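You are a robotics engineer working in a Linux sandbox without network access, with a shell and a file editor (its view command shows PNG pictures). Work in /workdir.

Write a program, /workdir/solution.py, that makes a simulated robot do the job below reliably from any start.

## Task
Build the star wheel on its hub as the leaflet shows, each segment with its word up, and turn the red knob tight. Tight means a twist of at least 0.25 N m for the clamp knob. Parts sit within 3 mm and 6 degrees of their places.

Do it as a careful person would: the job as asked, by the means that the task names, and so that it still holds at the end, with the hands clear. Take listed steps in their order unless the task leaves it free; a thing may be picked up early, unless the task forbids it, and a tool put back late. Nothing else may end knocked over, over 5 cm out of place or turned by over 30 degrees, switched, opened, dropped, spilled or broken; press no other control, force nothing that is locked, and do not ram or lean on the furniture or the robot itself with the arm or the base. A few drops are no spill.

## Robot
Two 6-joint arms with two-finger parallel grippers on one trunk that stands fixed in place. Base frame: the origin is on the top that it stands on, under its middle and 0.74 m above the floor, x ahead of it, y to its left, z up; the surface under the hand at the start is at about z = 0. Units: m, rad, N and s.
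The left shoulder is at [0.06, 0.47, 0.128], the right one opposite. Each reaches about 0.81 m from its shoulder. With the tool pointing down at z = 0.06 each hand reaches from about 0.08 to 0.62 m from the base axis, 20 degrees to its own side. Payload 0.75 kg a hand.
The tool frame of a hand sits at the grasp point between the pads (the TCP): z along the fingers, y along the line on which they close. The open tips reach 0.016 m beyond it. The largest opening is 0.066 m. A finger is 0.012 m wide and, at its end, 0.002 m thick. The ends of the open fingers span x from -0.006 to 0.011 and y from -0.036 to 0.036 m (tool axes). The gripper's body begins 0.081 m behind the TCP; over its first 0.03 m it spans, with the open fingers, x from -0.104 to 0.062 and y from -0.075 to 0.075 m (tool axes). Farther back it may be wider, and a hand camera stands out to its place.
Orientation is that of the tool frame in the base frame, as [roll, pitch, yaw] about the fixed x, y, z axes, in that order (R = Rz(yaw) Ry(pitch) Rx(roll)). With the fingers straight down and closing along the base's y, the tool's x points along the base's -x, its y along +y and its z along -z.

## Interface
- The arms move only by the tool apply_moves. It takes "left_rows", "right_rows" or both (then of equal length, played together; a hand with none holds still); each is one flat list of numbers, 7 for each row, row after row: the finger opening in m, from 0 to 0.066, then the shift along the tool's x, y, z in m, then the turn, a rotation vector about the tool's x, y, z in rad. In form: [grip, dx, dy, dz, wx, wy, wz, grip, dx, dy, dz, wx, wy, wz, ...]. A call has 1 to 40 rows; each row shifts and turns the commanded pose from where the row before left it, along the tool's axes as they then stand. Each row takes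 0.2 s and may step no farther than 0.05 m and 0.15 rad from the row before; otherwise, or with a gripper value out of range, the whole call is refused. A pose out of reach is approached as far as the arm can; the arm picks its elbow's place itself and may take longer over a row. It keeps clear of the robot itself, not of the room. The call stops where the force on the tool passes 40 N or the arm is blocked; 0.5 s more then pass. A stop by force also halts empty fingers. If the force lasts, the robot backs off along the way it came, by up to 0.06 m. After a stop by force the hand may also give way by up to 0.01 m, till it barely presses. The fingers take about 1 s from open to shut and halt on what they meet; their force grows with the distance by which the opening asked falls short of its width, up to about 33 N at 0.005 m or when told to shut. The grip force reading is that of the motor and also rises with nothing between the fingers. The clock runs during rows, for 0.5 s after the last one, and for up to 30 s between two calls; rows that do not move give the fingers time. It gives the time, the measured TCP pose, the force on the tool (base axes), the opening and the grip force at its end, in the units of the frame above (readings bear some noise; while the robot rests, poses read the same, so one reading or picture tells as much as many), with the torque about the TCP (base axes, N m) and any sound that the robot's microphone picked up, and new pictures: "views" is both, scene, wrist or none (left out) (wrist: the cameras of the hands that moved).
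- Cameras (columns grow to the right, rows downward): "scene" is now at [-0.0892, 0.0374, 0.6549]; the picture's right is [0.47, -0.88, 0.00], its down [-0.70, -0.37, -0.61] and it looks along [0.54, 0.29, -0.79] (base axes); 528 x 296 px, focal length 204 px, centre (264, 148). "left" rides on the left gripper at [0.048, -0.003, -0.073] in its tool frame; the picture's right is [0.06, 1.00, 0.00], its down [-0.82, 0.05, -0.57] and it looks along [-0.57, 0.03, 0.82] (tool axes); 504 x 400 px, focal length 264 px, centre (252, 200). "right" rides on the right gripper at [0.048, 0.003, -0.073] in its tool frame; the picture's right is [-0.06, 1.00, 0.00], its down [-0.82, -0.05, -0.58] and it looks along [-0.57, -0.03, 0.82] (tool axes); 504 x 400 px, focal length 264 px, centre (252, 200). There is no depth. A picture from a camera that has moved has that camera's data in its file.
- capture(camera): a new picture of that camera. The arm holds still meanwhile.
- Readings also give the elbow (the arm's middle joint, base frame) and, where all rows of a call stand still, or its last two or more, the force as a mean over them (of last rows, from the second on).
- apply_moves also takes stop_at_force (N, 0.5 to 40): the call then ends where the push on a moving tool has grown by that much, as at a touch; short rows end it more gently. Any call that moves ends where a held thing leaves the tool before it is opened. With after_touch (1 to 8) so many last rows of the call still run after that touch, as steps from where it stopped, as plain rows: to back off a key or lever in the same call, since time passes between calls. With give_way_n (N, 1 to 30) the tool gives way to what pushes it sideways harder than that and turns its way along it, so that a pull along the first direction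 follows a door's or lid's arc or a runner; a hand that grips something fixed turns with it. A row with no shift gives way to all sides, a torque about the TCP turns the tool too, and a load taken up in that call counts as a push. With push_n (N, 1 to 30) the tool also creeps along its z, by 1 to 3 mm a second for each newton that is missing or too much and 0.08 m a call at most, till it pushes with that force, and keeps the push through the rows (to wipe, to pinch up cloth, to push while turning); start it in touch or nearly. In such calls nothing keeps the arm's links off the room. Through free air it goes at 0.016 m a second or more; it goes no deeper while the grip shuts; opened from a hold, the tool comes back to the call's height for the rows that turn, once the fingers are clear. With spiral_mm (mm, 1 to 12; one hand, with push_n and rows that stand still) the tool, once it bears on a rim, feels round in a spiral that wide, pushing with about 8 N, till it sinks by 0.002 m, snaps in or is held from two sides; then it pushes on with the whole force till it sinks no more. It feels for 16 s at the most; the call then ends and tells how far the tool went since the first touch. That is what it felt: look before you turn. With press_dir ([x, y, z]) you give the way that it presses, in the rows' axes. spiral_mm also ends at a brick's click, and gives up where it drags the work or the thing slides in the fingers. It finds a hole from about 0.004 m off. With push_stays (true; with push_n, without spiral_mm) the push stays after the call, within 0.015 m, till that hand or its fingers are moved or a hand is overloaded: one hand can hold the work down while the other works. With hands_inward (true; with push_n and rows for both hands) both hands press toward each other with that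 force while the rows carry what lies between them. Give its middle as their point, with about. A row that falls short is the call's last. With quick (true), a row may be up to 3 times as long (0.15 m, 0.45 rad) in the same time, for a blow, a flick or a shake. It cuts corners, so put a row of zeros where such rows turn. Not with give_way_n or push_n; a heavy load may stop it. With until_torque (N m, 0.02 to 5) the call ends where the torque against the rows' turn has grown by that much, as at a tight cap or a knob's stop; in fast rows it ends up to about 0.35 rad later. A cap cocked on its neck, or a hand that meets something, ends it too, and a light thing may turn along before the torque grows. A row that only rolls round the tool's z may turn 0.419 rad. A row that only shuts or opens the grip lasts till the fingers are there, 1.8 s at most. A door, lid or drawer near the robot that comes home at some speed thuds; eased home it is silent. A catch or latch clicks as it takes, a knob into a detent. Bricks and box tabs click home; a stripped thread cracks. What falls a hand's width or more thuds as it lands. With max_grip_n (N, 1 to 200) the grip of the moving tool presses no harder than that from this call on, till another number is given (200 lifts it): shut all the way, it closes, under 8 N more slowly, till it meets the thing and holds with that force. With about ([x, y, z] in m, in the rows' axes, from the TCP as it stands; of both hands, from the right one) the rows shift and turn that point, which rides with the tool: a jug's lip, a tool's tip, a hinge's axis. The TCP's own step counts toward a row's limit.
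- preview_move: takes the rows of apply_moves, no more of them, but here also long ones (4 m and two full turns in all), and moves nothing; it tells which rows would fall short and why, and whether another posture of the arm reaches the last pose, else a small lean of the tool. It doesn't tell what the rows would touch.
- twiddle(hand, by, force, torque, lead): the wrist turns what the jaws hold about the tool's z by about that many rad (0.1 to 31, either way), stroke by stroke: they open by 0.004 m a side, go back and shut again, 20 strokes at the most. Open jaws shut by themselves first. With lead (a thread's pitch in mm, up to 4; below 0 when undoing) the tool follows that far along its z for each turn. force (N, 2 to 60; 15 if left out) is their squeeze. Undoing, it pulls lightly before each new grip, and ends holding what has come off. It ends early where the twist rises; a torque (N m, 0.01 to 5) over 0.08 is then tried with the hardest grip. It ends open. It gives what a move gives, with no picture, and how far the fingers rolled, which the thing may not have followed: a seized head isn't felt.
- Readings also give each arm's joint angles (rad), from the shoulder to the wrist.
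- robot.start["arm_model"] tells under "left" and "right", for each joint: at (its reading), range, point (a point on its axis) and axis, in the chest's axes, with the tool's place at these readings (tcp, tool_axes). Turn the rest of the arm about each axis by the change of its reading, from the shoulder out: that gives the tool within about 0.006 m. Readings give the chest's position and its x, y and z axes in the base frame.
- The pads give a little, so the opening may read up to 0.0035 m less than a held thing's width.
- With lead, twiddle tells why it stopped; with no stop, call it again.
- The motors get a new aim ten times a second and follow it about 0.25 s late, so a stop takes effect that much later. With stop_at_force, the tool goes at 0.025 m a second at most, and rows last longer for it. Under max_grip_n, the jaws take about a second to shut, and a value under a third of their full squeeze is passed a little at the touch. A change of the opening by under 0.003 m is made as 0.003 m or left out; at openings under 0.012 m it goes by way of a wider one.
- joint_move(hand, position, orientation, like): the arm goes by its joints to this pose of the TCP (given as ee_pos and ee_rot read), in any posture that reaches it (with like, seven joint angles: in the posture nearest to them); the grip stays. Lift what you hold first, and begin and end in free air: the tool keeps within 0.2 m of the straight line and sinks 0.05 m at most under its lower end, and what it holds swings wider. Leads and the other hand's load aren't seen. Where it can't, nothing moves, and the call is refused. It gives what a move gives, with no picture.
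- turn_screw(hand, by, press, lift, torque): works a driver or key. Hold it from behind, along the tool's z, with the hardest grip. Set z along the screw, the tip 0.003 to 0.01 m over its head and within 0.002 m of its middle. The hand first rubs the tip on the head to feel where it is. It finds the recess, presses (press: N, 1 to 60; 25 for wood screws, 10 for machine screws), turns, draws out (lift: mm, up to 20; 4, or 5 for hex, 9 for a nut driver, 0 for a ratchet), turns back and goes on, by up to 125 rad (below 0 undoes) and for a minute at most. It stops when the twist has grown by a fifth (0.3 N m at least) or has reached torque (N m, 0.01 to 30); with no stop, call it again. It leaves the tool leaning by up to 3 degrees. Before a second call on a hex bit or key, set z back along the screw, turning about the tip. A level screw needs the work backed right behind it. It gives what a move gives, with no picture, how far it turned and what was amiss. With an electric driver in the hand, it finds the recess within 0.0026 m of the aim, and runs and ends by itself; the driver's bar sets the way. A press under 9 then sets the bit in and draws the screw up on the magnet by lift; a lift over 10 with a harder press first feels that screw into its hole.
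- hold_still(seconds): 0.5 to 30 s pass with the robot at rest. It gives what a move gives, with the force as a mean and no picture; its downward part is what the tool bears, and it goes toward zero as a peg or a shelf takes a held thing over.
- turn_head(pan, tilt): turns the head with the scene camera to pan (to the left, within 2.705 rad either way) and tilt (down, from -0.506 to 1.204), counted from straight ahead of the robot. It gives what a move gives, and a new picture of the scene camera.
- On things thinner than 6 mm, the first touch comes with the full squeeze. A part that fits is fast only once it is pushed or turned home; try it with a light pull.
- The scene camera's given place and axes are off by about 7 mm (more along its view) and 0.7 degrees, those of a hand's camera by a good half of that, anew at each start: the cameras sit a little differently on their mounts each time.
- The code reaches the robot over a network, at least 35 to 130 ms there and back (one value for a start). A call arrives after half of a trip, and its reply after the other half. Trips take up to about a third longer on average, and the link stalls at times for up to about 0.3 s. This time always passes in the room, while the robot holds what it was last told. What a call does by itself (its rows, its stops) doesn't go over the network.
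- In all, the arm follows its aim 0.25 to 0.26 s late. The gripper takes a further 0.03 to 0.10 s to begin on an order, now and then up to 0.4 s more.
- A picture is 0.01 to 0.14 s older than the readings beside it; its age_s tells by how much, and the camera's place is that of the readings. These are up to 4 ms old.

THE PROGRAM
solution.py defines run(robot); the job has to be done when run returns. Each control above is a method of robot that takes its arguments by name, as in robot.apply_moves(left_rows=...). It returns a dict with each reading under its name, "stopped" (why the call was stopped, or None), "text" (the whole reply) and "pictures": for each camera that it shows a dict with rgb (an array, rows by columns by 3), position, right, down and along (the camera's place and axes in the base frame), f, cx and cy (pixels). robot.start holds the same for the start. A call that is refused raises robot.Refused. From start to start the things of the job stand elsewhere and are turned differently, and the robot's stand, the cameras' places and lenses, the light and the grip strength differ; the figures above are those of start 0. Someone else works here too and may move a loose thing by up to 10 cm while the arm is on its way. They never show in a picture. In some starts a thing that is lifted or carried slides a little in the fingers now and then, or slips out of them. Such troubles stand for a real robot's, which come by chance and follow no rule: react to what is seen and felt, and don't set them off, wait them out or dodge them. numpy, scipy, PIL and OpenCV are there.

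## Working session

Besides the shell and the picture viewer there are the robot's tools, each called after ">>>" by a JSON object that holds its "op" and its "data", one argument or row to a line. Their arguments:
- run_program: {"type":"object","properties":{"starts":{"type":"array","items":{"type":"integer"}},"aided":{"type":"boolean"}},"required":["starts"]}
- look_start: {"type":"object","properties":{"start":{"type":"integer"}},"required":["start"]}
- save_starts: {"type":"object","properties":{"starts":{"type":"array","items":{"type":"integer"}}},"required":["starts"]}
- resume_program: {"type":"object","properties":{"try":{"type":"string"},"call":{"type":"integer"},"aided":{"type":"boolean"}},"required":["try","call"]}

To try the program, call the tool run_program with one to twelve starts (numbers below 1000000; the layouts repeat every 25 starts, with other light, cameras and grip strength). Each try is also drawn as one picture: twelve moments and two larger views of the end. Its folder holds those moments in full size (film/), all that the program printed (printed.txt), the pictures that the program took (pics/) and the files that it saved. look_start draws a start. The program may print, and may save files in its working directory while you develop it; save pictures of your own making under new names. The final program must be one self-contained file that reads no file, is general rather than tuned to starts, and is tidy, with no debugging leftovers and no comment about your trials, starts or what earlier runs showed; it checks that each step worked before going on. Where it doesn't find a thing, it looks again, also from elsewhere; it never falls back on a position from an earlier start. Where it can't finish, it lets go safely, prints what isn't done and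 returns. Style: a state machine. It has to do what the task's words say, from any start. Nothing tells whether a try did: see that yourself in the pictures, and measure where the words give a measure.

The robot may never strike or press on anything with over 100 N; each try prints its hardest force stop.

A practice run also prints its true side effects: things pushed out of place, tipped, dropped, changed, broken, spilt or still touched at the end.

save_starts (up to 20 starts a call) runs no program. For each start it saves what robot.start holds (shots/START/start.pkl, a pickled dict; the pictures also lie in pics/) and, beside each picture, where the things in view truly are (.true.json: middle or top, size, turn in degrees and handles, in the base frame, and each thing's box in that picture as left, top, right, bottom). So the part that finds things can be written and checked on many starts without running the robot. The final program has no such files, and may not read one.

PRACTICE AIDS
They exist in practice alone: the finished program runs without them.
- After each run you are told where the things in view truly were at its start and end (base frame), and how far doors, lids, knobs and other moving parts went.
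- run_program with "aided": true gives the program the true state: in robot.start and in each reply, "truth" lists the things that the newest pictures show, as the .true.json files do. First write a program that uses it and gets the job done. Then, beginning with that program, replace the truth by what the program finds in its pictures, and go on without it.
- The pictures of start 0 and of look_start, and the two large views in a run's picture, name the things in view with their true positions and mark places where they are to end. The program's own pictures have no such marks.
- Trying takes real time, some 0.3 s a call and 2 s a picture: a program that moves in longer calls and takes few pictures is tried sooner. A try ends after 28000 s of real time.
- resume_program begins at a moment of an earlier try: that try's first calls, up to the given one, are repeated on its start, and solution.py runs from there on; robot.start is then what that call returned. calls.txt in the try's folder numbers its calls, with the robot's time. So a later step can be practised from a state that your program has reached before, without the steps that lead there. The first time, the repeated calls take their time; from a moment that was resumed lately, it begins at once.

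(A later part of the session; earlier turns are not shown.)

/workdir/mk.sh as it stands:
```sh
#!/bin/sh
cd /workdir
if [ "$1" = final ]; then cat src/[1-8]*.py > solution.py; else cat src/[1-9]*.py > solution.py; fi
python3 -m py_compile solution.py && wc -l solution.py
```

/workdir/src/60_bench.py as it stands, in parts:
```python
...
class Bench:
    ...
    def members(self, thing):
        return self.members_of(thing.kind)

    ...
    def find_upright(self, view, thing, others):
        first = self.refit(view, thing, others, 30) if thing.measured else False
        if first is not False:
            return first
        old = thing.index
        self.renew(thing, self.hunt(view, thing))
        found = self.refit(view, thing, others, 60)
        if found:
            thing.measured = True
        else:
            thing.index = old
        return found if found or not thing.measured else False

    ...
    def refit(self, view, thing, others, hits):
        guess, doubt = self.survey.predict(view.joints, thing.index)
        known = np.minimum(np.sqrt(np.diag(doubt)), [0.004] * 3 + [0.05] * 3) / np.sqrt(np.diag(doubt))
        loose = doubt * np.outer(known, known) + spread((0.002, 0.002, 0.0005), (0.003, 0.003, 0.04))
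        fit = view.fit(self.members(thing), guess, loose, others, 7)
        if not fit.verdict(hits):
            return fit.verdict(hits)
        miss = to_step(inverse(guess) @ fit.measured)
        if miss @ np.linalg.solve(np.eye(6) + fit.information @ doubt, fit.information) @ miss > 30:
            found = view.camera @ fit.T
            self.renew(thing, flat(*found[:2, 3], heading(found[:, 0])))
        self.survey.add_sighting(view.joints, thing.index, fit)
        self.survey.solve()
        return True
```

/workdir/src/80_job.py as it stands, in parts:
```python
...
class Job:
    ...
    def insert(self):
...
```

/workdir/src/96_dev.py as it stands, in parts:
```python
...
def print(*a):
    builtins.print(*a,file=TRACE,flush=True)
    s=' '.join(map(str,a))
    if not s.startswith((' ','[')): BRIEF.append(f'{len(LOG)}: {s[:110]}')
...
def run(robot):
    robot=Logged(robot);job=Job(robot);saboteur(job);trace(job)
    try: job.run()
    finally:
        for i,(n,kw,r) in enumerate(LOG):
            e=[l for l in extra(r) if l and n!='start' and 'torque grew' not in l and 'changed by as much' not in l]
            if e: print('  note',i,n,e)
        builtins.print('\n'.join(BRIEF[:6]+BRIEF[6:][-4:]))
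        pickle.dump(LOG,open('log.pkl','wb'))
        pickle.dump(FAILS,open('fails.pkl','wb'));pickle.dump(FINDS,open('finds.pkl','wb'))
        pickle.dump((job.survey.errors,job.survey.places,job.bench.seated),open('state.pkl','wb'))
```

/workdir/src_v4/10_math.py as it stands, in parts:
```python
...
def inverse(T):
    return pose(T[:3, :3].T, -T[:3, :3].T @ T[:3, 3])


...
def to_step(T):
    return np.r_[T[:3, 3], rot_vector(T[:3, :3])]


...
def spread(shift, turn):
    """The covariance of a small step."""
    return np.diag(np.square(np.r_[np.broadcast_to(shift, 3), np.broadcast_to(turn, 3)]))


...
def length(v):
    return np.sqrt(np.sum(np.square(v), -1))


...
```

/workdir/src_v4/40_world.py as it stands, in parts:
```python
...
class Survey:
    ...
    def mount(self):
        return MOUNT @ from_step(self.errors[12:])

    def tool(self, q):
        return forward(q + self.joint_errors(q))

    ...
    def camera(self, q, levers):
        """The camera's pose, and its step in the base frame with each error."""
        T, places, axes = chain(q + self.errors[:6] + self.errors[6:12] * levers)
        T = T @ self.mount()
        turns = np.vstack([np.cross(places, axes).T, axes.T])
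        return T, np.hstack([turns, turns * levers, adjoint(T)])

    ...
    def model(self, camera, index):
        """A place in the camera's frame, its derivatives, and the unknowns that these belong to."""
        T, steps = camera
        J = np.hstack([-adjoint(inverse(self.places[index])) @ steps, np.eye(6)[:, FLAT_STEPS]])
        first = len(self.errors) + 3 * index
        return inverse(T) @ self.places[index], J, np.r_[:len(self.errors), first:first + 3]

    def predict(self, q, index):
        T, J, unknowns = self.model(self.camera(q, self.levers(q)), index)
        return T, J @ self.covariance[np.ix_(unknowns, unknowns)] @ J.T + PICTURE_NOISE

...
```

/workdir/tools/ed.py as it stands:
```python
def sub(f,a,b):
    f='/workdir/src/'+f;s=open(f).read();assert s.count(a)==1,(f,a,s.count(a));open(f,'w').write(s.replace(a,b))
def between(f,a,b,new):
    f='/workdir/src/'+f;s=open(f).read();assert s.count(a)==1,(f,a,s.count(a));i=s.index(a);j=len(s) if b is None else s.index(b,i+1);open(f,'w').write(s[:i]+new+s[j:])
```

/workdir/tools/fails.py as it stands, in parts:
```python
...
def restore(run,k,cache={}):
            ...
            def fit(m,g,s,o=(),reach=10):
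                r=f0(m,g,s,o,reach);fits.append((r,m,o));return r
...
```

```bash
cd /workdir; cat tools/fails.py; python3 tools/fails.py 029_start305:22,23,26,29 2>&1 | cut -c1-200; cat src/30_vision.py
```

```text
exec(open('/workdir/tools/common.py').read())
def restore(run,k,cache={}):
    if run not in cache: cache[run]=(loadlog(run),pickle.load(open(sorted(glob.glob(f'/workdir/runs/{run}*'))[0]+'/fails.pkl','rb')))
    L,F=cache[run]
    i,err,places,sight,cov,things,seated,ti,q,free,a,kw=F[k]
    S=Survey();S.errors=err.copy();S.places=list(places);S.sightings=list(sight);S.covariance=cov.copy()
    B=Bench(S);B.seated=list(seated)
    for t in things:
        x=Thing(t['kind'],t['index']);x.__dict__.update(t);B.things.append(x)
    while 'left' not in (L[i][2].get('pictures') or {}): i-=1
    v=View(L[i][2]['pictures']['left']);v.joints=q;v.free=free
    return i,S,B,v,B.things[ti],a,kw,L
def nfails(run): return len(pickle.load(open(sorted(glob.glob(f'/workdir/runs/{run}*'))[0]+'/fails.pkl','rb')))
if __name__=='__main__':
    ims=[]
    for run in sys.argv[1:]:
        run,_,ks=run.partition(':')
        for k in (map(int,ks.split(',')) if ks else range(nfails(run))):
            i,S,B,v,t,a,kw,L=restore(run,k)
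            fits=[];f0=v.fit
            def fit(m,g,s,o=(),reach=10):
                r=f0(m,g,s,o,reach);fits.append((r,m,o));return r
            v.fit=fit
            was=t.measured;c=B.centre(t)
            r=B.observe(v,t,*a,**kw)
            tr=[x for x in L[i][2].get('truth',[]) if kind_of(x['name'])==t.kind]
            d=min([length(np.array(x['centre'][:2])-c[:2]) for x in tr]+[9])
            print(run,k,i,t.kind,'measured' if was else 'rough',f'truth {d*1000:.0f}mm dist {length(c-v.camera[:3,3]):.2f}',r,[(f.hits,f.count) for f,_,_ in fits])
            if ks and fits:
                f,m,o=max(fits,key=lambda x:x[0].share)
                p,w=v.visible_edges(m,f.T,o);uv,n,_=v.normals(f.T,p,w);off,st=v.edge_candidates(uv,n,3)
                hit=np.any((abs(off)<1)&(st>0),1)
                im=big(v,4);dots(im,uv[hit],4,(0,255,0));dots(im,uv[~hit],4,(255,0,255))
                cx,cy=(np.clip(uv.mean(0),(80,70),(424,330))*4).astype(int)
                ims.append(im[cy-280:cy+280,cx-320:cx+320])
    if ims: tile(ims,3)
029_start305 22 714 knob measured truth 6mm dist 0.12 False [(44, 76), (42, 76)]
029_start305 23 728 knob measured truth 7mm dist 0.12 False [(40, 76), (54, 76)]
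029_start305 26 770 knob measured truth 7mm dist 0.12 False [(45, 75), (53, 76)]
029_start305 29 812 knob measured truth 7mm dist 0.12 False [(42, 76), (57, 76)]

# ---------------------------------------------------------------- edges in pictures

class View:
    """One picture.  Bodies are given to it as (kind, pose in the camera's frame)."""

    def __init__(self, picture):
        self.rgb = picture["rgb"].astype(np.float32)
        self.f, self.centre = picture["f"], np.array([picture["cx"], picture["cy"]]) - 0.5
        axes = np.column_stack([picture["right"], picture["down"], picture["along"]])
        self.camera = pose(Rotation.from_matrix(axes).as_matrix(), picture["position"])
        self.free = np.zeros(self.rgb.shape[:2], np.uint8)
        self.free[3:-3, 3:-3] = 1
        self.joints = self.field = None

    def project(self, points):
        return points[..., :2] / np.maximum(points[..., 2:], 0.01) * self.f + self.centre

    def lookup(self, image, uv):
        cell = np.clip(np.round(uv), 0, np.array(image.shape[1::-1]) - 1).astype(int)
        return image[cell[..., 1], cell[..., 0]]

    def cover(self, points, border):
        """Marks the hull of some world points, and so many pixels round it, as hidden."""
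        seen = apply(inverse(self.camera), points)
        if np.any(seen[:, 2] > 0.05):
            hull = [cv2.convexHull(np.round(self.project(seen[seen[:, 2] > 0.05])).astype(np.int32))]
            cv2.fillPoly(self.free, hull, 0)
            cv2.polylines(self.free, hull, True, 0, 2 * border + 1)

    def normals(self, T, points, ways):
        """Where edge points lie in the picture, their normals there, and how long a millimetre of edge looks."""
        uv = self.project(apply(T, points))
        run = self.project(apply(T, points + 0.001 * ways)) - uv
        size = length(run) + 1e-9
        return uv, run[:, ::-1] * (1, -1) / size[:, None], size

    def visible_edges(self, members, T, others=(), framed=True):
        """Edge points and directions, in the frame T, of bodies that are fixed in that frame."""
        points, ways = [], []
        for kind, place in members:
            eye = inverse(T @ place)[:3, 3]
            for solid in SOLIDS[kind]:
                for p, w in solid.edges(eye):
                    points.append(apply(place, p))
                    ways.append(w @ place[:3, :3].T)
        points, ways = np.vstack(points), np.vstack(ways)
        uv, _, size = self.normals(T, points, ways)
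        keep = (size > 0.04 * np.median(size)) & ((self.lookup(self.free, uv) > 0) | (not framed))
        keep[keep] = self.in_sight(apply(T, points[keep]), [(kind, T @ place) for kind, place in members] + list(others))
        return points[keep], ways[keep]

    @staticmethod
    def in_sight(points, bodies):
        """Which points, in the camera's frame, none of the bodies hides."""
        shown = np.ones(len(points), bool)
        for kind, place in bodies:
            if np.any(length(np.cross(points[shown], middle(kind, place))) < EXTENT[kind] * length(points[shown])):
                local, eye = apply(inverse(place), points[shown]), inverse(place)[:3, 3]
                shown[shown] = ~np.any([solid.hides(local, eye) for solid in SOLIDS[kind]], 0)
        return shown

    def edge_candidates(self, uv, normal, reach):
        """The offsets and strengths of the three strongest edges along each normal."""
        offsets = np.arange(-reach - 1.5, reach + 1.6, 0.5)
        profile = 0
        for k in (-1, 0, 1):
            grid = (uv + k * normal[:, ::-1] * (-1, 1))[:, None] + offsets[:, None] * normal[:, None]
            profile += cv2.remap(self.rgb, grid.astype(np.float32), None, cv2.INTER_LINEAR,
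                                 borderMode=cv2.BORDER_REPLICATE) / 3
        step = length(profile[:, 4:] + profile[:, 3:-1] - profile[:, 1:-3] - profile[:, :-4]) / 2
        a, b, c = step[:, :-2], step[:, 1:-1], step[:, 2:]
        strength = np.where((b >= a) & (b > c) & (b > 10), b, 0)
        peaks = offsets[3:-3] + 0.25 * (a - c) / np.minimum(a - 2 * b + c, -1e-6)
        best = np.argsort(-strength, 1)[:, :3]
        return np.take_along_axis(peaks, best, 1), np.take_along_axis(strength, best, 1)

    def sensitivity(self, T, points, normal):
        """How far each edge moves along its normal with a small step of the frame T."""
        seen = apply(T, points)
        slope = np.column_stack([normal, -np.sum(normal * seen[:, :2], 1) / seen[:, 2]]) * self.f / seen[:, 2:]
        slope = slope @ T[:3, :3]
        return np.hstack([slope, np.cross(points, slope)])

    def fit(self, members, guess, spread, others=(), reach=10):
        """Fits bodies to the edges, given a guess of their frame and its covariance."""
        T, prior = guess, np.linalg.inv(spread)
        for reach in [r for r in (16, 10, 7, 4, 3, 3) if r <= reach]:
            points, ways = self.visible_edges(members, T, others)
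            if len(points) < 20:
                return Fit(guess, np.zeros((6, 6)), np.zeros(len(points), bool))
            uv, normal, _ = self.normals(T, points, ways)
            offsets, strengths = self.edge_candidates(uv, normal, reach)
            trust, rows = strengths / (strengths + 25), np.arange(len(points))
            for width in np.array([0.45, 0.35, 0.27]) * reach:
                misses = offsets - np.sum((self.project(apply(T, points)) - uv) * normal, 1)[:, None]
                pick = np.argmax(trust / (1 + (misses / (2 * width)) ** 2), 1)
                miss = misses[rows, pick]
                weight = trust[rows, pick] / (1 + (miss / width) ** 2) ** 2 / (0.5 + width) ** 2
                J = self.sensitivity(T, points, normal)
                information = J.T @ (J * weight[:, None])
                pull = J.T @ (weight * miss)
                step = np.linalg.solve(information + prior, pull - prior @ to_step(inverse(guess) @ T))
                T = T @ from_step(step)
        near = np.maximum(1.0, 0.0006 * self.f / apply(T, points)[:, 2:])
        hits = np.any((np.abs(misses) < near) & (strengths > 0), 1)
        unbiased = np.linalg.solve(information + 0.01 * prior, pull) - step
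        return Fit(T, information, hits, unbiased)

    def edge_field(self):
        """Each pixel's edge direction (doubled angle) and distinctness, as a complex number."""
        if self.field is None:
            smooth = cv2.GaussianBlur(self.rgb, (0, 0), 1.0)
            gradient = sum((cv2.Sobel(c, -1, 1, 0) + 1j * cv2.Sobel(c, -1, 0, 1)) ** 2 for c in cv2.split(smooth))
            gradient *= self.free / (np.abs(gradient) + 45.0 ** 2)
            self.field = cv2.GaussianBlur(gradient.real, (0, 0), 1.3) + 1j * cv2.GaussianBlur(gradient.imag, (0, 0), 1.3)
        return self.field

    def sweep(self, members, guesses, radius, step):
        """The best match among world poses, each also shifted over the table by up to radius."""
        grid = np.arange(-round(radius / step), round(radius / step) + 1) * step
        shifts = at_height(np.array(list(itertools.product(grid, grid))), 0.0)
        shifts = shifts[length(shifts) <= radius + step / 2]
        seen_shifts, to_camera = (shifts @ self.camera[:3, :3]).astype(np.float32), inverse(self.camera)
        best = (-1.0, guesses[0])
        for guess in guesses:
            T = to_camera @ guess
            points, ways = self.visible_edges(members, T, framed=False)
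            normal = self.normals(T, points, ways)[1]
            uv = self.project(apply(T, points).astype(np.float32) + seen_shifts[:, None])
            scores = (self.lookup(self.edge_field(), uv) @ (normal @ (1, -1j)) ** 2).real / max(len(points), 1)
            if scores.max() > best[0]:
                best = (scores.max(), moved(guess, *shifts[scores.argmax()]))
        return best


class Fit:
    """A fitted pose, what the picture tells about it, and how many of the edge points were met."""

    def __init__(self, T, information, met, unbiased=np.zeros(6)):
        self.T, self.information, self.measured = T, information, T @ from_step(unbiased)
        self.hits, self.count, self.share = int(met.sum()), len(met), met.sum() / max(len(met), 1)

    def verdict(self, hits, share=0.68):
        """Whether the bodies are there; None if too few of their edges show to tell."""
        if self.share >= share:
            return self.hits >= hits or None
        return None if self.count < 25 or (self.share > 0.45 and self.count < 70) else False
```

View /workdir/view/a.png

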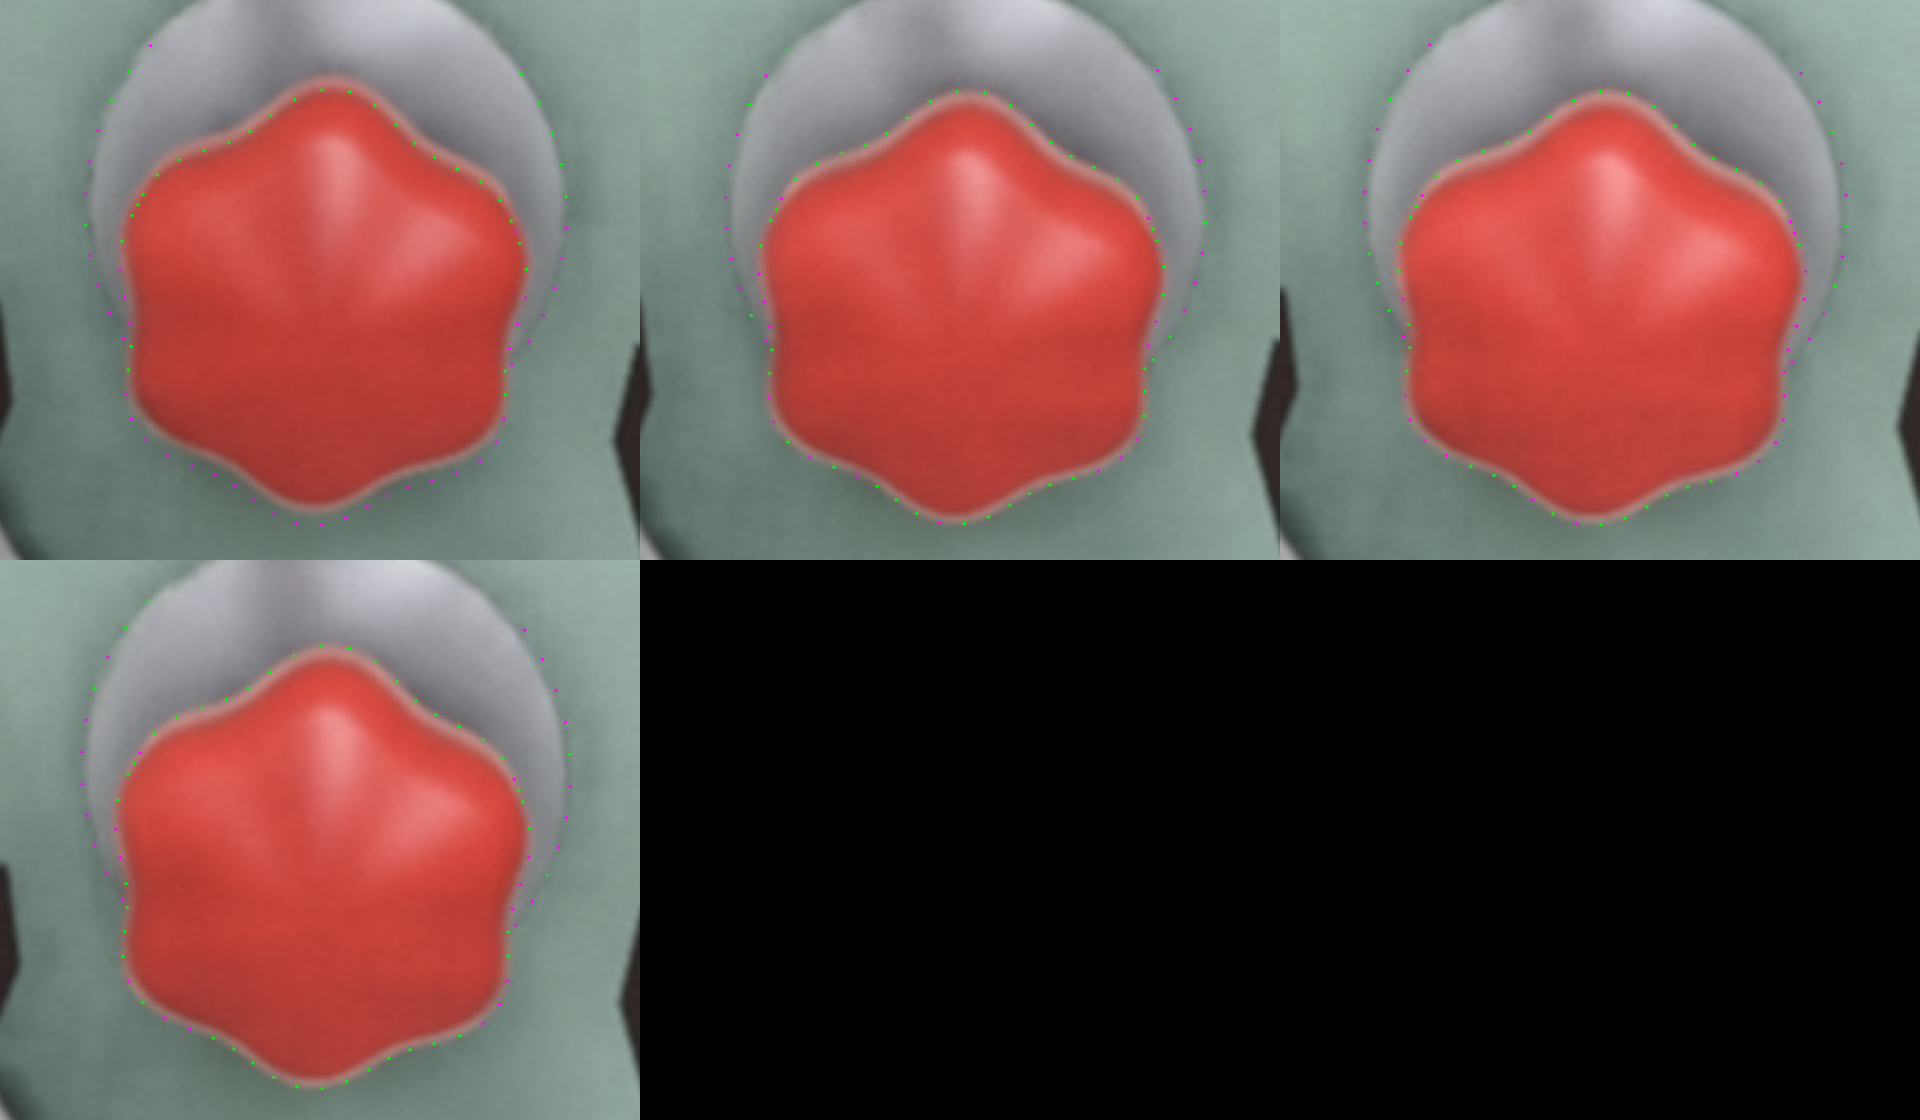

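```bash
cd /workdir; cat src/40_world.py; cat > tools/t44.py <<'EOF'
from fails import *
for k in range(22,30):
    i,S,B,v,t,a,kw,L=restore('029_start305',k)
    v.camera=S.tool(v.joints)@S.mount()
    guess,doubt=S.predict(v.joints,t.index);o=''
    for z,tilt,reach in((.0005,.003,7),(.002,.003,7),(.002,.02,7),(.004,.02,7),(.002,.003,10)):
        known = np.minimum(np.sqrt(np.diag(doubt)), [0.004] * 3 + [0.05] * 3) / np.sqrt(np.diag(doubt))
        loose = doubt * np.outer(known, known) + spread((0.002, 0.002, z), (tilt, tilt, 0.04))
        f=v.fit(B.members(t),guess,loose,[],reach);o+=f' {f.hits}/{f.count}'
        if z==.004: m=(to_step(inverse(guess)@f.T)*1000).round(1)
    print(k,o,m,(np.sqrt(np.diag(doubt))*1000).round(1))
EOF
python3 tools/t44.py
```

```text
# ---------------------------------------------------------------- where things are, and how the arm errs

MOUNT = pose(rot_matrix((-0.4898, -0.4607, 1.4589)), (0.0477, -0.0028, -0.0731))
FLAT_STEPS = [0, 1, 5]
PICTURE_NOISE = np.diag(np.square([0.0003] * 3 + [0.002] * 3))


class Survey:
    """Least squares over all sightings, for the places of things on the table and for the arm's errors:
    joint offsets (6), sag of the joints under the hand's weight (6) and the camera's seat (6)."""
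    EXPECTED = np.array([0] * 6 + [0, 0.007, 0.007, 0.02, 0.035, 0] + [0] * 6)
    SPREAD = np.array([0.025] * 6 + [1e-5, 0.01, 0.01, 0.03, 0.03, 1e-5] + [0.003] * 3 + [0.007] * 3)
    PLACE_SPREAD = np.array([0.03, 0.03, 0.3])

    def __init__(self):
        self.errors, self.places, self.sightings = self.EXPECTED.copy(), [], []
        self.covariance = np.diag(self.SPREAD ** 2)

    @staticmethod
    def levers(q):
        T = forward(q)
        return -jacobian(q, T[:3, 3] - 0.1 * T[:3, 2])[2]

    def joint_errors(self, q):
        return self.errors[:6] + self.errors[6:12] * self.levers(q)

    def mount(self):
        return MOUNT @ from_step(self.errors[12:])

    def tool(self, q):
        return forward(q + self.joint_errors(q))

    def joints(self, T):
        """The readings at which the tool truly has the pose T; None if the arm can't take it."""
        q = solve_joints(T)
        if q is not None:
            q = q - self.joint_errors(q)
        return q if q is not None and np.all((q > JOINT_LOW) & (q < JOINT_HIGH)) else None

    def camera(self, q, levers):
        """The camera's pose, and its step in the base frame with each error."""
        T, places, axes = chain(q + self.errors[:6] + self.errors[6:12] * levers)
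        T = T @ self.mount()
        turns = np.vstack([np.cross(places, axes).T, axes.T])
        return T, np.hstack([turns, turns * levers, adjoint(T)])

    def add_place(self, T):
        self.places.append(T)
        self.covariance = np.pad(self.covariance, (0, 3))
        self.covariance[-3:, -3:] = np.diag(self.PLACE_SPREAD ** 2)
        return len(self.places) - 1

    def model(self, camera, index):
        """A place in the camera's frame, its derivatives, and the unknowns that these belong to."""
        T, steps = camera
        J = np.hstack([-adjoint(inverse(self.places[index])) @ steps, np.eye(6)[:, FLAT_STEPS]])
        first = len(self.errors) + 3 * index
        return inverse(T) @ self.places[index], J, np.r_[:len(self.errors), first:first + 3]

    def predict(self, q, index):
        T, J, unknowns = self.model(self.camera(q, self.levers(q)), index)
        return T, J @ self.covariance[np.ix_(unknowns, unknowns)] @ J.T + PICTURE_NOISE

    def add_sighting(self, q, index, fit):
        information = np.linalg.solve(np.eye(6) + fit.information @ PICTURE_NOISE, fit.information)
        self.sightings.append((tuple(q), self.levers(q), index, inverse(fit.measured), information))

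    def solve(self, rounds=2):
        n = len(self.errors)
        for _ in range(rounds):
            H = np.diag(np.r_[self.SPREAD, np.tile(self.PLACE_SPREAD, len(self.places))] ** -2.0)
            pull = np.zeros(len(H))
            pull[:n] = (self.EXPECTED - self.errors) / self.SPREAD ** 2
            cameras = {}
            for age, (q, levers, index, measured, information) in enumerate(reversed(self.sightings)):
                if q not in cameras:
                    cameras[q] = self.camera(np.array(q), levers)
                T, J, unknowns = self.model(cameras[q], index)
                miss = to_step(measured @ T)
                settled = age > 0 or _ > 0
                weighted = J.T @ information / (1 + settled * (miss @ information @ miss) / 20)
                H[np.ix_(unknowns, unknowns)] += weighted @ J
                pull[unknowns] -= weighted @ miss
            self.covariance = np.linalg.inv(H)
            step = self.covariance @ pull
            self.errors += step[:n]
            self.places = [T @ flat(*d) for T, d in zip(self.places, step[n:].reshape(-1, 3))]

22  44/76 63/76 63/76 63/76 65/76 [ 0.8 -0.5 -3.1 -1.3  4.7 -0.2] [ 0.4  0.4  0.3  2.1  2.1 14.4]
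23  40/76 65/76 64/76 62/75 72/76 [ 0.7  0.5 -3.1 -1.6  5.8  4.1] [ 0.4  0.4  0.3  2.1  2.1 18.8]
24  48/76 68/76 68/76 66/76 68/76 [  0.3   0.4  -2.8  -1.5   4.  -11.9] [ 0.4  0.4  0.3  2.1  2.1 24.4]
25  44/76 66/76 66/76 65/76 66/76 [ 0.5  0.2 -3.1 -4.2  4.8  3.1] [ 0.4  0.4  0.3  2.1  2.1 21. ]
26  45/75 67/75 65/75 63/74 72/76 [ 0.5  0.4 -3.4 -3.7  5.9  1.2] [ 0.4  0.4  0.3  2.1  2.1 23.7]
27  45/76 68/75 67/75 61/75 71/75 [ 0.6  0.4 -2.9 -1.2  6.  -6.5] [ 0.4  0.4  0.3  2.1  2.1 15.7]
28  44/76 65/76 64/76 64/76 65/76 [ 0.3  0.4 -3.  -2.5  5.4 -4.4] [ 0.4  0.4  0.3  2.1  2.1 26.5]
29  42/76 69/76 68/76 66/76 70/76 [ 0.4  0.4 -3.  -2.   5.4 -6.4] [ 0.4  0.4  0.3  2.1  2.1 21.9]
```

```bash
cd /workdir; cat > tools/t45.py <<'EOF'
from fails import *
i,S,B,v,t,a,kw,L=restore('029_start305',29)
rows=[]
for q,lev,idx,meas,info in S.sightings:
    T,J,u=S.model(S.camera(np.array(q),lev),idx);m=to_step(meas@T)
    sd=np.sqrt(np.diag(np.linalg.inv(info+1e-3*np.eye(6))))
    rows.append((idx,*S.places[idx][:2,3],length(T[:3,3]),-m[2]*1000,sd[2]*1000,m@info@m,q[1],q[2]))
rows=np.array(rows);print(len(rows),(S.errors*1000).round(0))
print(rows[np.hypot(rows[:,1]-.513,rows[:,2]-.25)<.01].round(2)[:12])
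near=rows[(rows[:,3]<.15)]
for lo,hi in((0,.25),(.25,.35),(.35,.45),(.45,.6)):
    r=np.hypot(near[:,1]-.06,near[:,2]-.47);x=near[(r>lo)&(r<hi)];print(lo,len(x),x[:,4].mean().round(2),x[:,4].std().round(2))
print(L[0][2]['pictures']['left']['f'])
EOF
python3 tools/t45.py; grep -n '"knob"' src/20_shapes.py
```

```text
135 [ -0. -12.  14.  38. -50. -21.   0.  11.  -2.  14. -26.   0.   3.   1.   2.   2.  -4.  -2.]
[[19.    0.52  0.24  0.21 -2.44  1.41  4.47  0.51  1.15]
 [19.    0.52  0.24  0.32 -2.41  2.71 10.77 -0.01  1.93]
 [19.    0.52  0.24  0.26 -1.93  8.61  1.17  0.6   0.92]
 [19.    0.52  0.24  0.28 -2.04  2.71  9.84  0.6   0.86]
 [19.    0.52  0.24  0.37 -2.53  5.88  0.53 -0.21  1.95]
 [19.    0.52  0.24  0.35 -3.49  5.04  7.61  0.72  0.66]
 [19.    0.52  0.24  0.36 -2.43  3.57  2.6  -0.1   1.99]
 [19.    0.52  0.24  0.29 -1.95  2.53  4.5   0.22  1.37]
 [19.    0.52  0.24  0.36 -2.68  4.67  1.96  0.04  1.66]
 [19.    0.52  0.24  0.29 -1.94  2.41  6.4   0.23  1.37]
 [19.    0.52  0.24  0.16 -1.27  0.86 12.8   0.6   1.17]
 [83.    0.52  0.24  0.21 -2.36  1.15  4.5   0.68  0.88]]
0 2 -0.5 0.04
0.25 6 0.03 0.55
0.35 4 0.8 1.03
0.45 4 0.46 0.47
263.5
135:SEAT = {"green": 0.022, "spacer": 0.036, "white": 0.064, "knob": 0.076}
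136:ENTRY = {"green": PIN_TOP, "spacer": PIN_TOP, "white": PIN_TOP, "knob": THREAD_TOP}
145:    "knob": [Rods(0.0289, 0, 0.0048, 0, 48), Rods(0.0095, 0.0048, 0.022, 3, 0),
149:          "hub": (0, 0, 0.03), "knob": (0, 0, 0.017)}
150:EXTENT = {"green": 0.072, "white": 0.072, "spacer": 0.037, "hub": 0.065, "knob": 0.034}
151:PERIOD = {"green": 2 * PI, "white": 2 * PI, "spacer": 2 * PI, "hub": 2 * PI / 3, "knob": PI / 3}
```

```bash
cd /workdir; python3 - <<'EOF'
import sys; sys.path.insert(0,'tools')
from ed import *
sub('60_bench.py','spread((0.002, 0.002, 0.0005), (0.003, 0.003, 0.04))','spread((0.002, 0.002, 0.0018), (0.003, 0.003, 0.04))')
sub('60_bench.py','found = self.refit(view, thing, others, 60)','found = self.refit(view, thing, others, 55)')
EOF
R=$(ls -d runs/02[6-9]* | sed 's#runs/##'); (python3 tools/fails.py $(echo $R | cut -d' ' -f1-10) > /tmp/f1.txt 2>&1 & python3 tools/fails.py $(echo $R | cut -d' ' -f11-) > /tmp/f2.txt 2>&1; wait); cat /tmp/f1.txt /tmp/f2.txt | grep -v "^    " > /tmp/f.txt; wc -l /tmp/f.txt; grep -E "True|None|Error" /tmp/f.txt | cut -c1-120; echo; grep " measured " /tmp/f.txt | grep False | cut -c1-120 | head -30
```

```text
334 /tmp/f.txt
026_start22 0 14 spacer measured truth 9mm dist 0.20 True [(19, 52), (56, 63)]
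026_start9 1 179 spacer rough truth 6mm dist 0.24 None [(30, 65)]
027_start101 0 19 spacer measured truth 19mm dist 0.22 True [(18, 66), (57, 67)]
029_start305 22 714 knob measured truth 6mm dist 0.12 True [(64, 76)]
029_start305 23 728 knob measured truth 7mm dist 0.12 True [(65, 76)]
029_start305 24 740 knob measured truth 7mm dist 0.12 True [(68, 76)]
029_start305 25 756 knob measured truth 7mm dist 0.12 True [(66, 76)]
029_start305 26 770 knob measured truth 7mm dist 0.12 True [(67, 75)]
029_start305 27 782 knob measured truth 7mm dist 0.12 True [(68, 76)]
029_start305 28 798 knob measured truth 7mm dist 0.12 True [(67, 76)]
029_start305 29 812 knob measured truth 7mm dist 0.12 True [(69, 76)]

026_start12 0 36 green measured truth 82mm dist 0.12 False [(3, 118), (17, 137)]
026_start22 1 118 green measured truth 67mm dist 0.10 False [(0, 131), (11, 128)]
026_start4 0 10 green measured truth 11mm dist 0.35 False [(24, 64), (49, 49)]
026_start4 1 16 spacer measured truth 18mm dist 0.27 False [(6, 41), (46, 48)]
026_start4 2 20 knob measured truth 16mm dist 0.22 False [(11, 36), (28, 35)]
027_start101 1 25 knob measured truth 69mm dist 0.25 False [(4, 80), (19, 84)]
027_start101 2 27 knob measured truth 71mm dist 0.23 False [(2, 52), (7, 57)]
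027_start101 3 31 knob measured truth 73mm dist 0.27 False [(4, 85), (32, 86)]
027_start101 4 33 knob measured truth 72mm dist 0.26 False [(0, 70), (16, 69)]
027_start4 0 10 green measured truth 12mm dist 0.35 False [(24, 62), (49, 49)]
027_start4 1 16 spacer measured truth 19mm dist 0.27 False [(6, 35), (41, 42)]
027_start4 2 20 knob measured truth 16mm dist 0.22 False [(15, 38), (28, 34)]
027_start4 3 86 green measured truth 83mm dist 0.12 False [(6, 117), (21, 150)]
028_start2 10 392 spacer measured truth 49mm dist 0.12 False [(0, 111), (28, 71)]
028_start209 1 175 green measured truth 83mm dist 0.11 False [(6, 135), (17, 86)]
028_start214 0 40 green measured truth 74mm dist 0.12 False [(0, 116), (20, 144)]
028_start214 5 76 white measured truth 9mm dist 0.34 False [(73, 136), (71, 153)]
028_start221 0 16 knob measured truth 7mm dist 0.36 False [(13, 53), (42, 52)]
029_start2 15 525 white measured truth 91mm dist 0.13 False [(7, 125), (22, 127)]
029_start305 0 16 knob measured truth 5mm dist 0.30 False [(12, 39), (23, 52)]
029_start305 1 117 green measured truth 64mm dist 0.12 False [(9, 120), (26, 110)]
029_start305 7 602 hub measured truth 5mm dist 0.24 False [(288, 607), (287, 607)]
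029_start305 8 604 hub measured truth 5mm dist 0.25 False [(403, 690), (403, 690)]
029_start305 9 606 hub measured truth 5mm dist 0.33 False [(387, 735), (389, 735)]
029_start305 10 610 hub measured truth 5mm dist 0.29 False [(456, 728), (457, 728)]
029_start305 18 635 hub measured truth 5mm dist 0.24 False [(396, 690), (398, 690)]
029_start305 19 637 hub measured truth 5mm dist 0.25 False [(281, 578), (281, 578)]
029_start305 20 641 hub measured truth 5mm dist 0.29 False [(467, 732), (466, 732)]
029_start305 21 643 hub measured truth 5mm dist 0.33 False [(385, 734), (384, 734)]
```

```bash
cd /workdir; sed -i 's/^DROP_RATE=.*/DROP_RATE=0.0/' src/96_dev.py; sed -i "s/BRIEF\[:6\]+BRIEF\[6:\]\[-4:\]/BRIEF[:4]+BRIEF[4:][-3:]/" src/96_dev.py; ./mk.sh
```

```text
2427 solution.py
```

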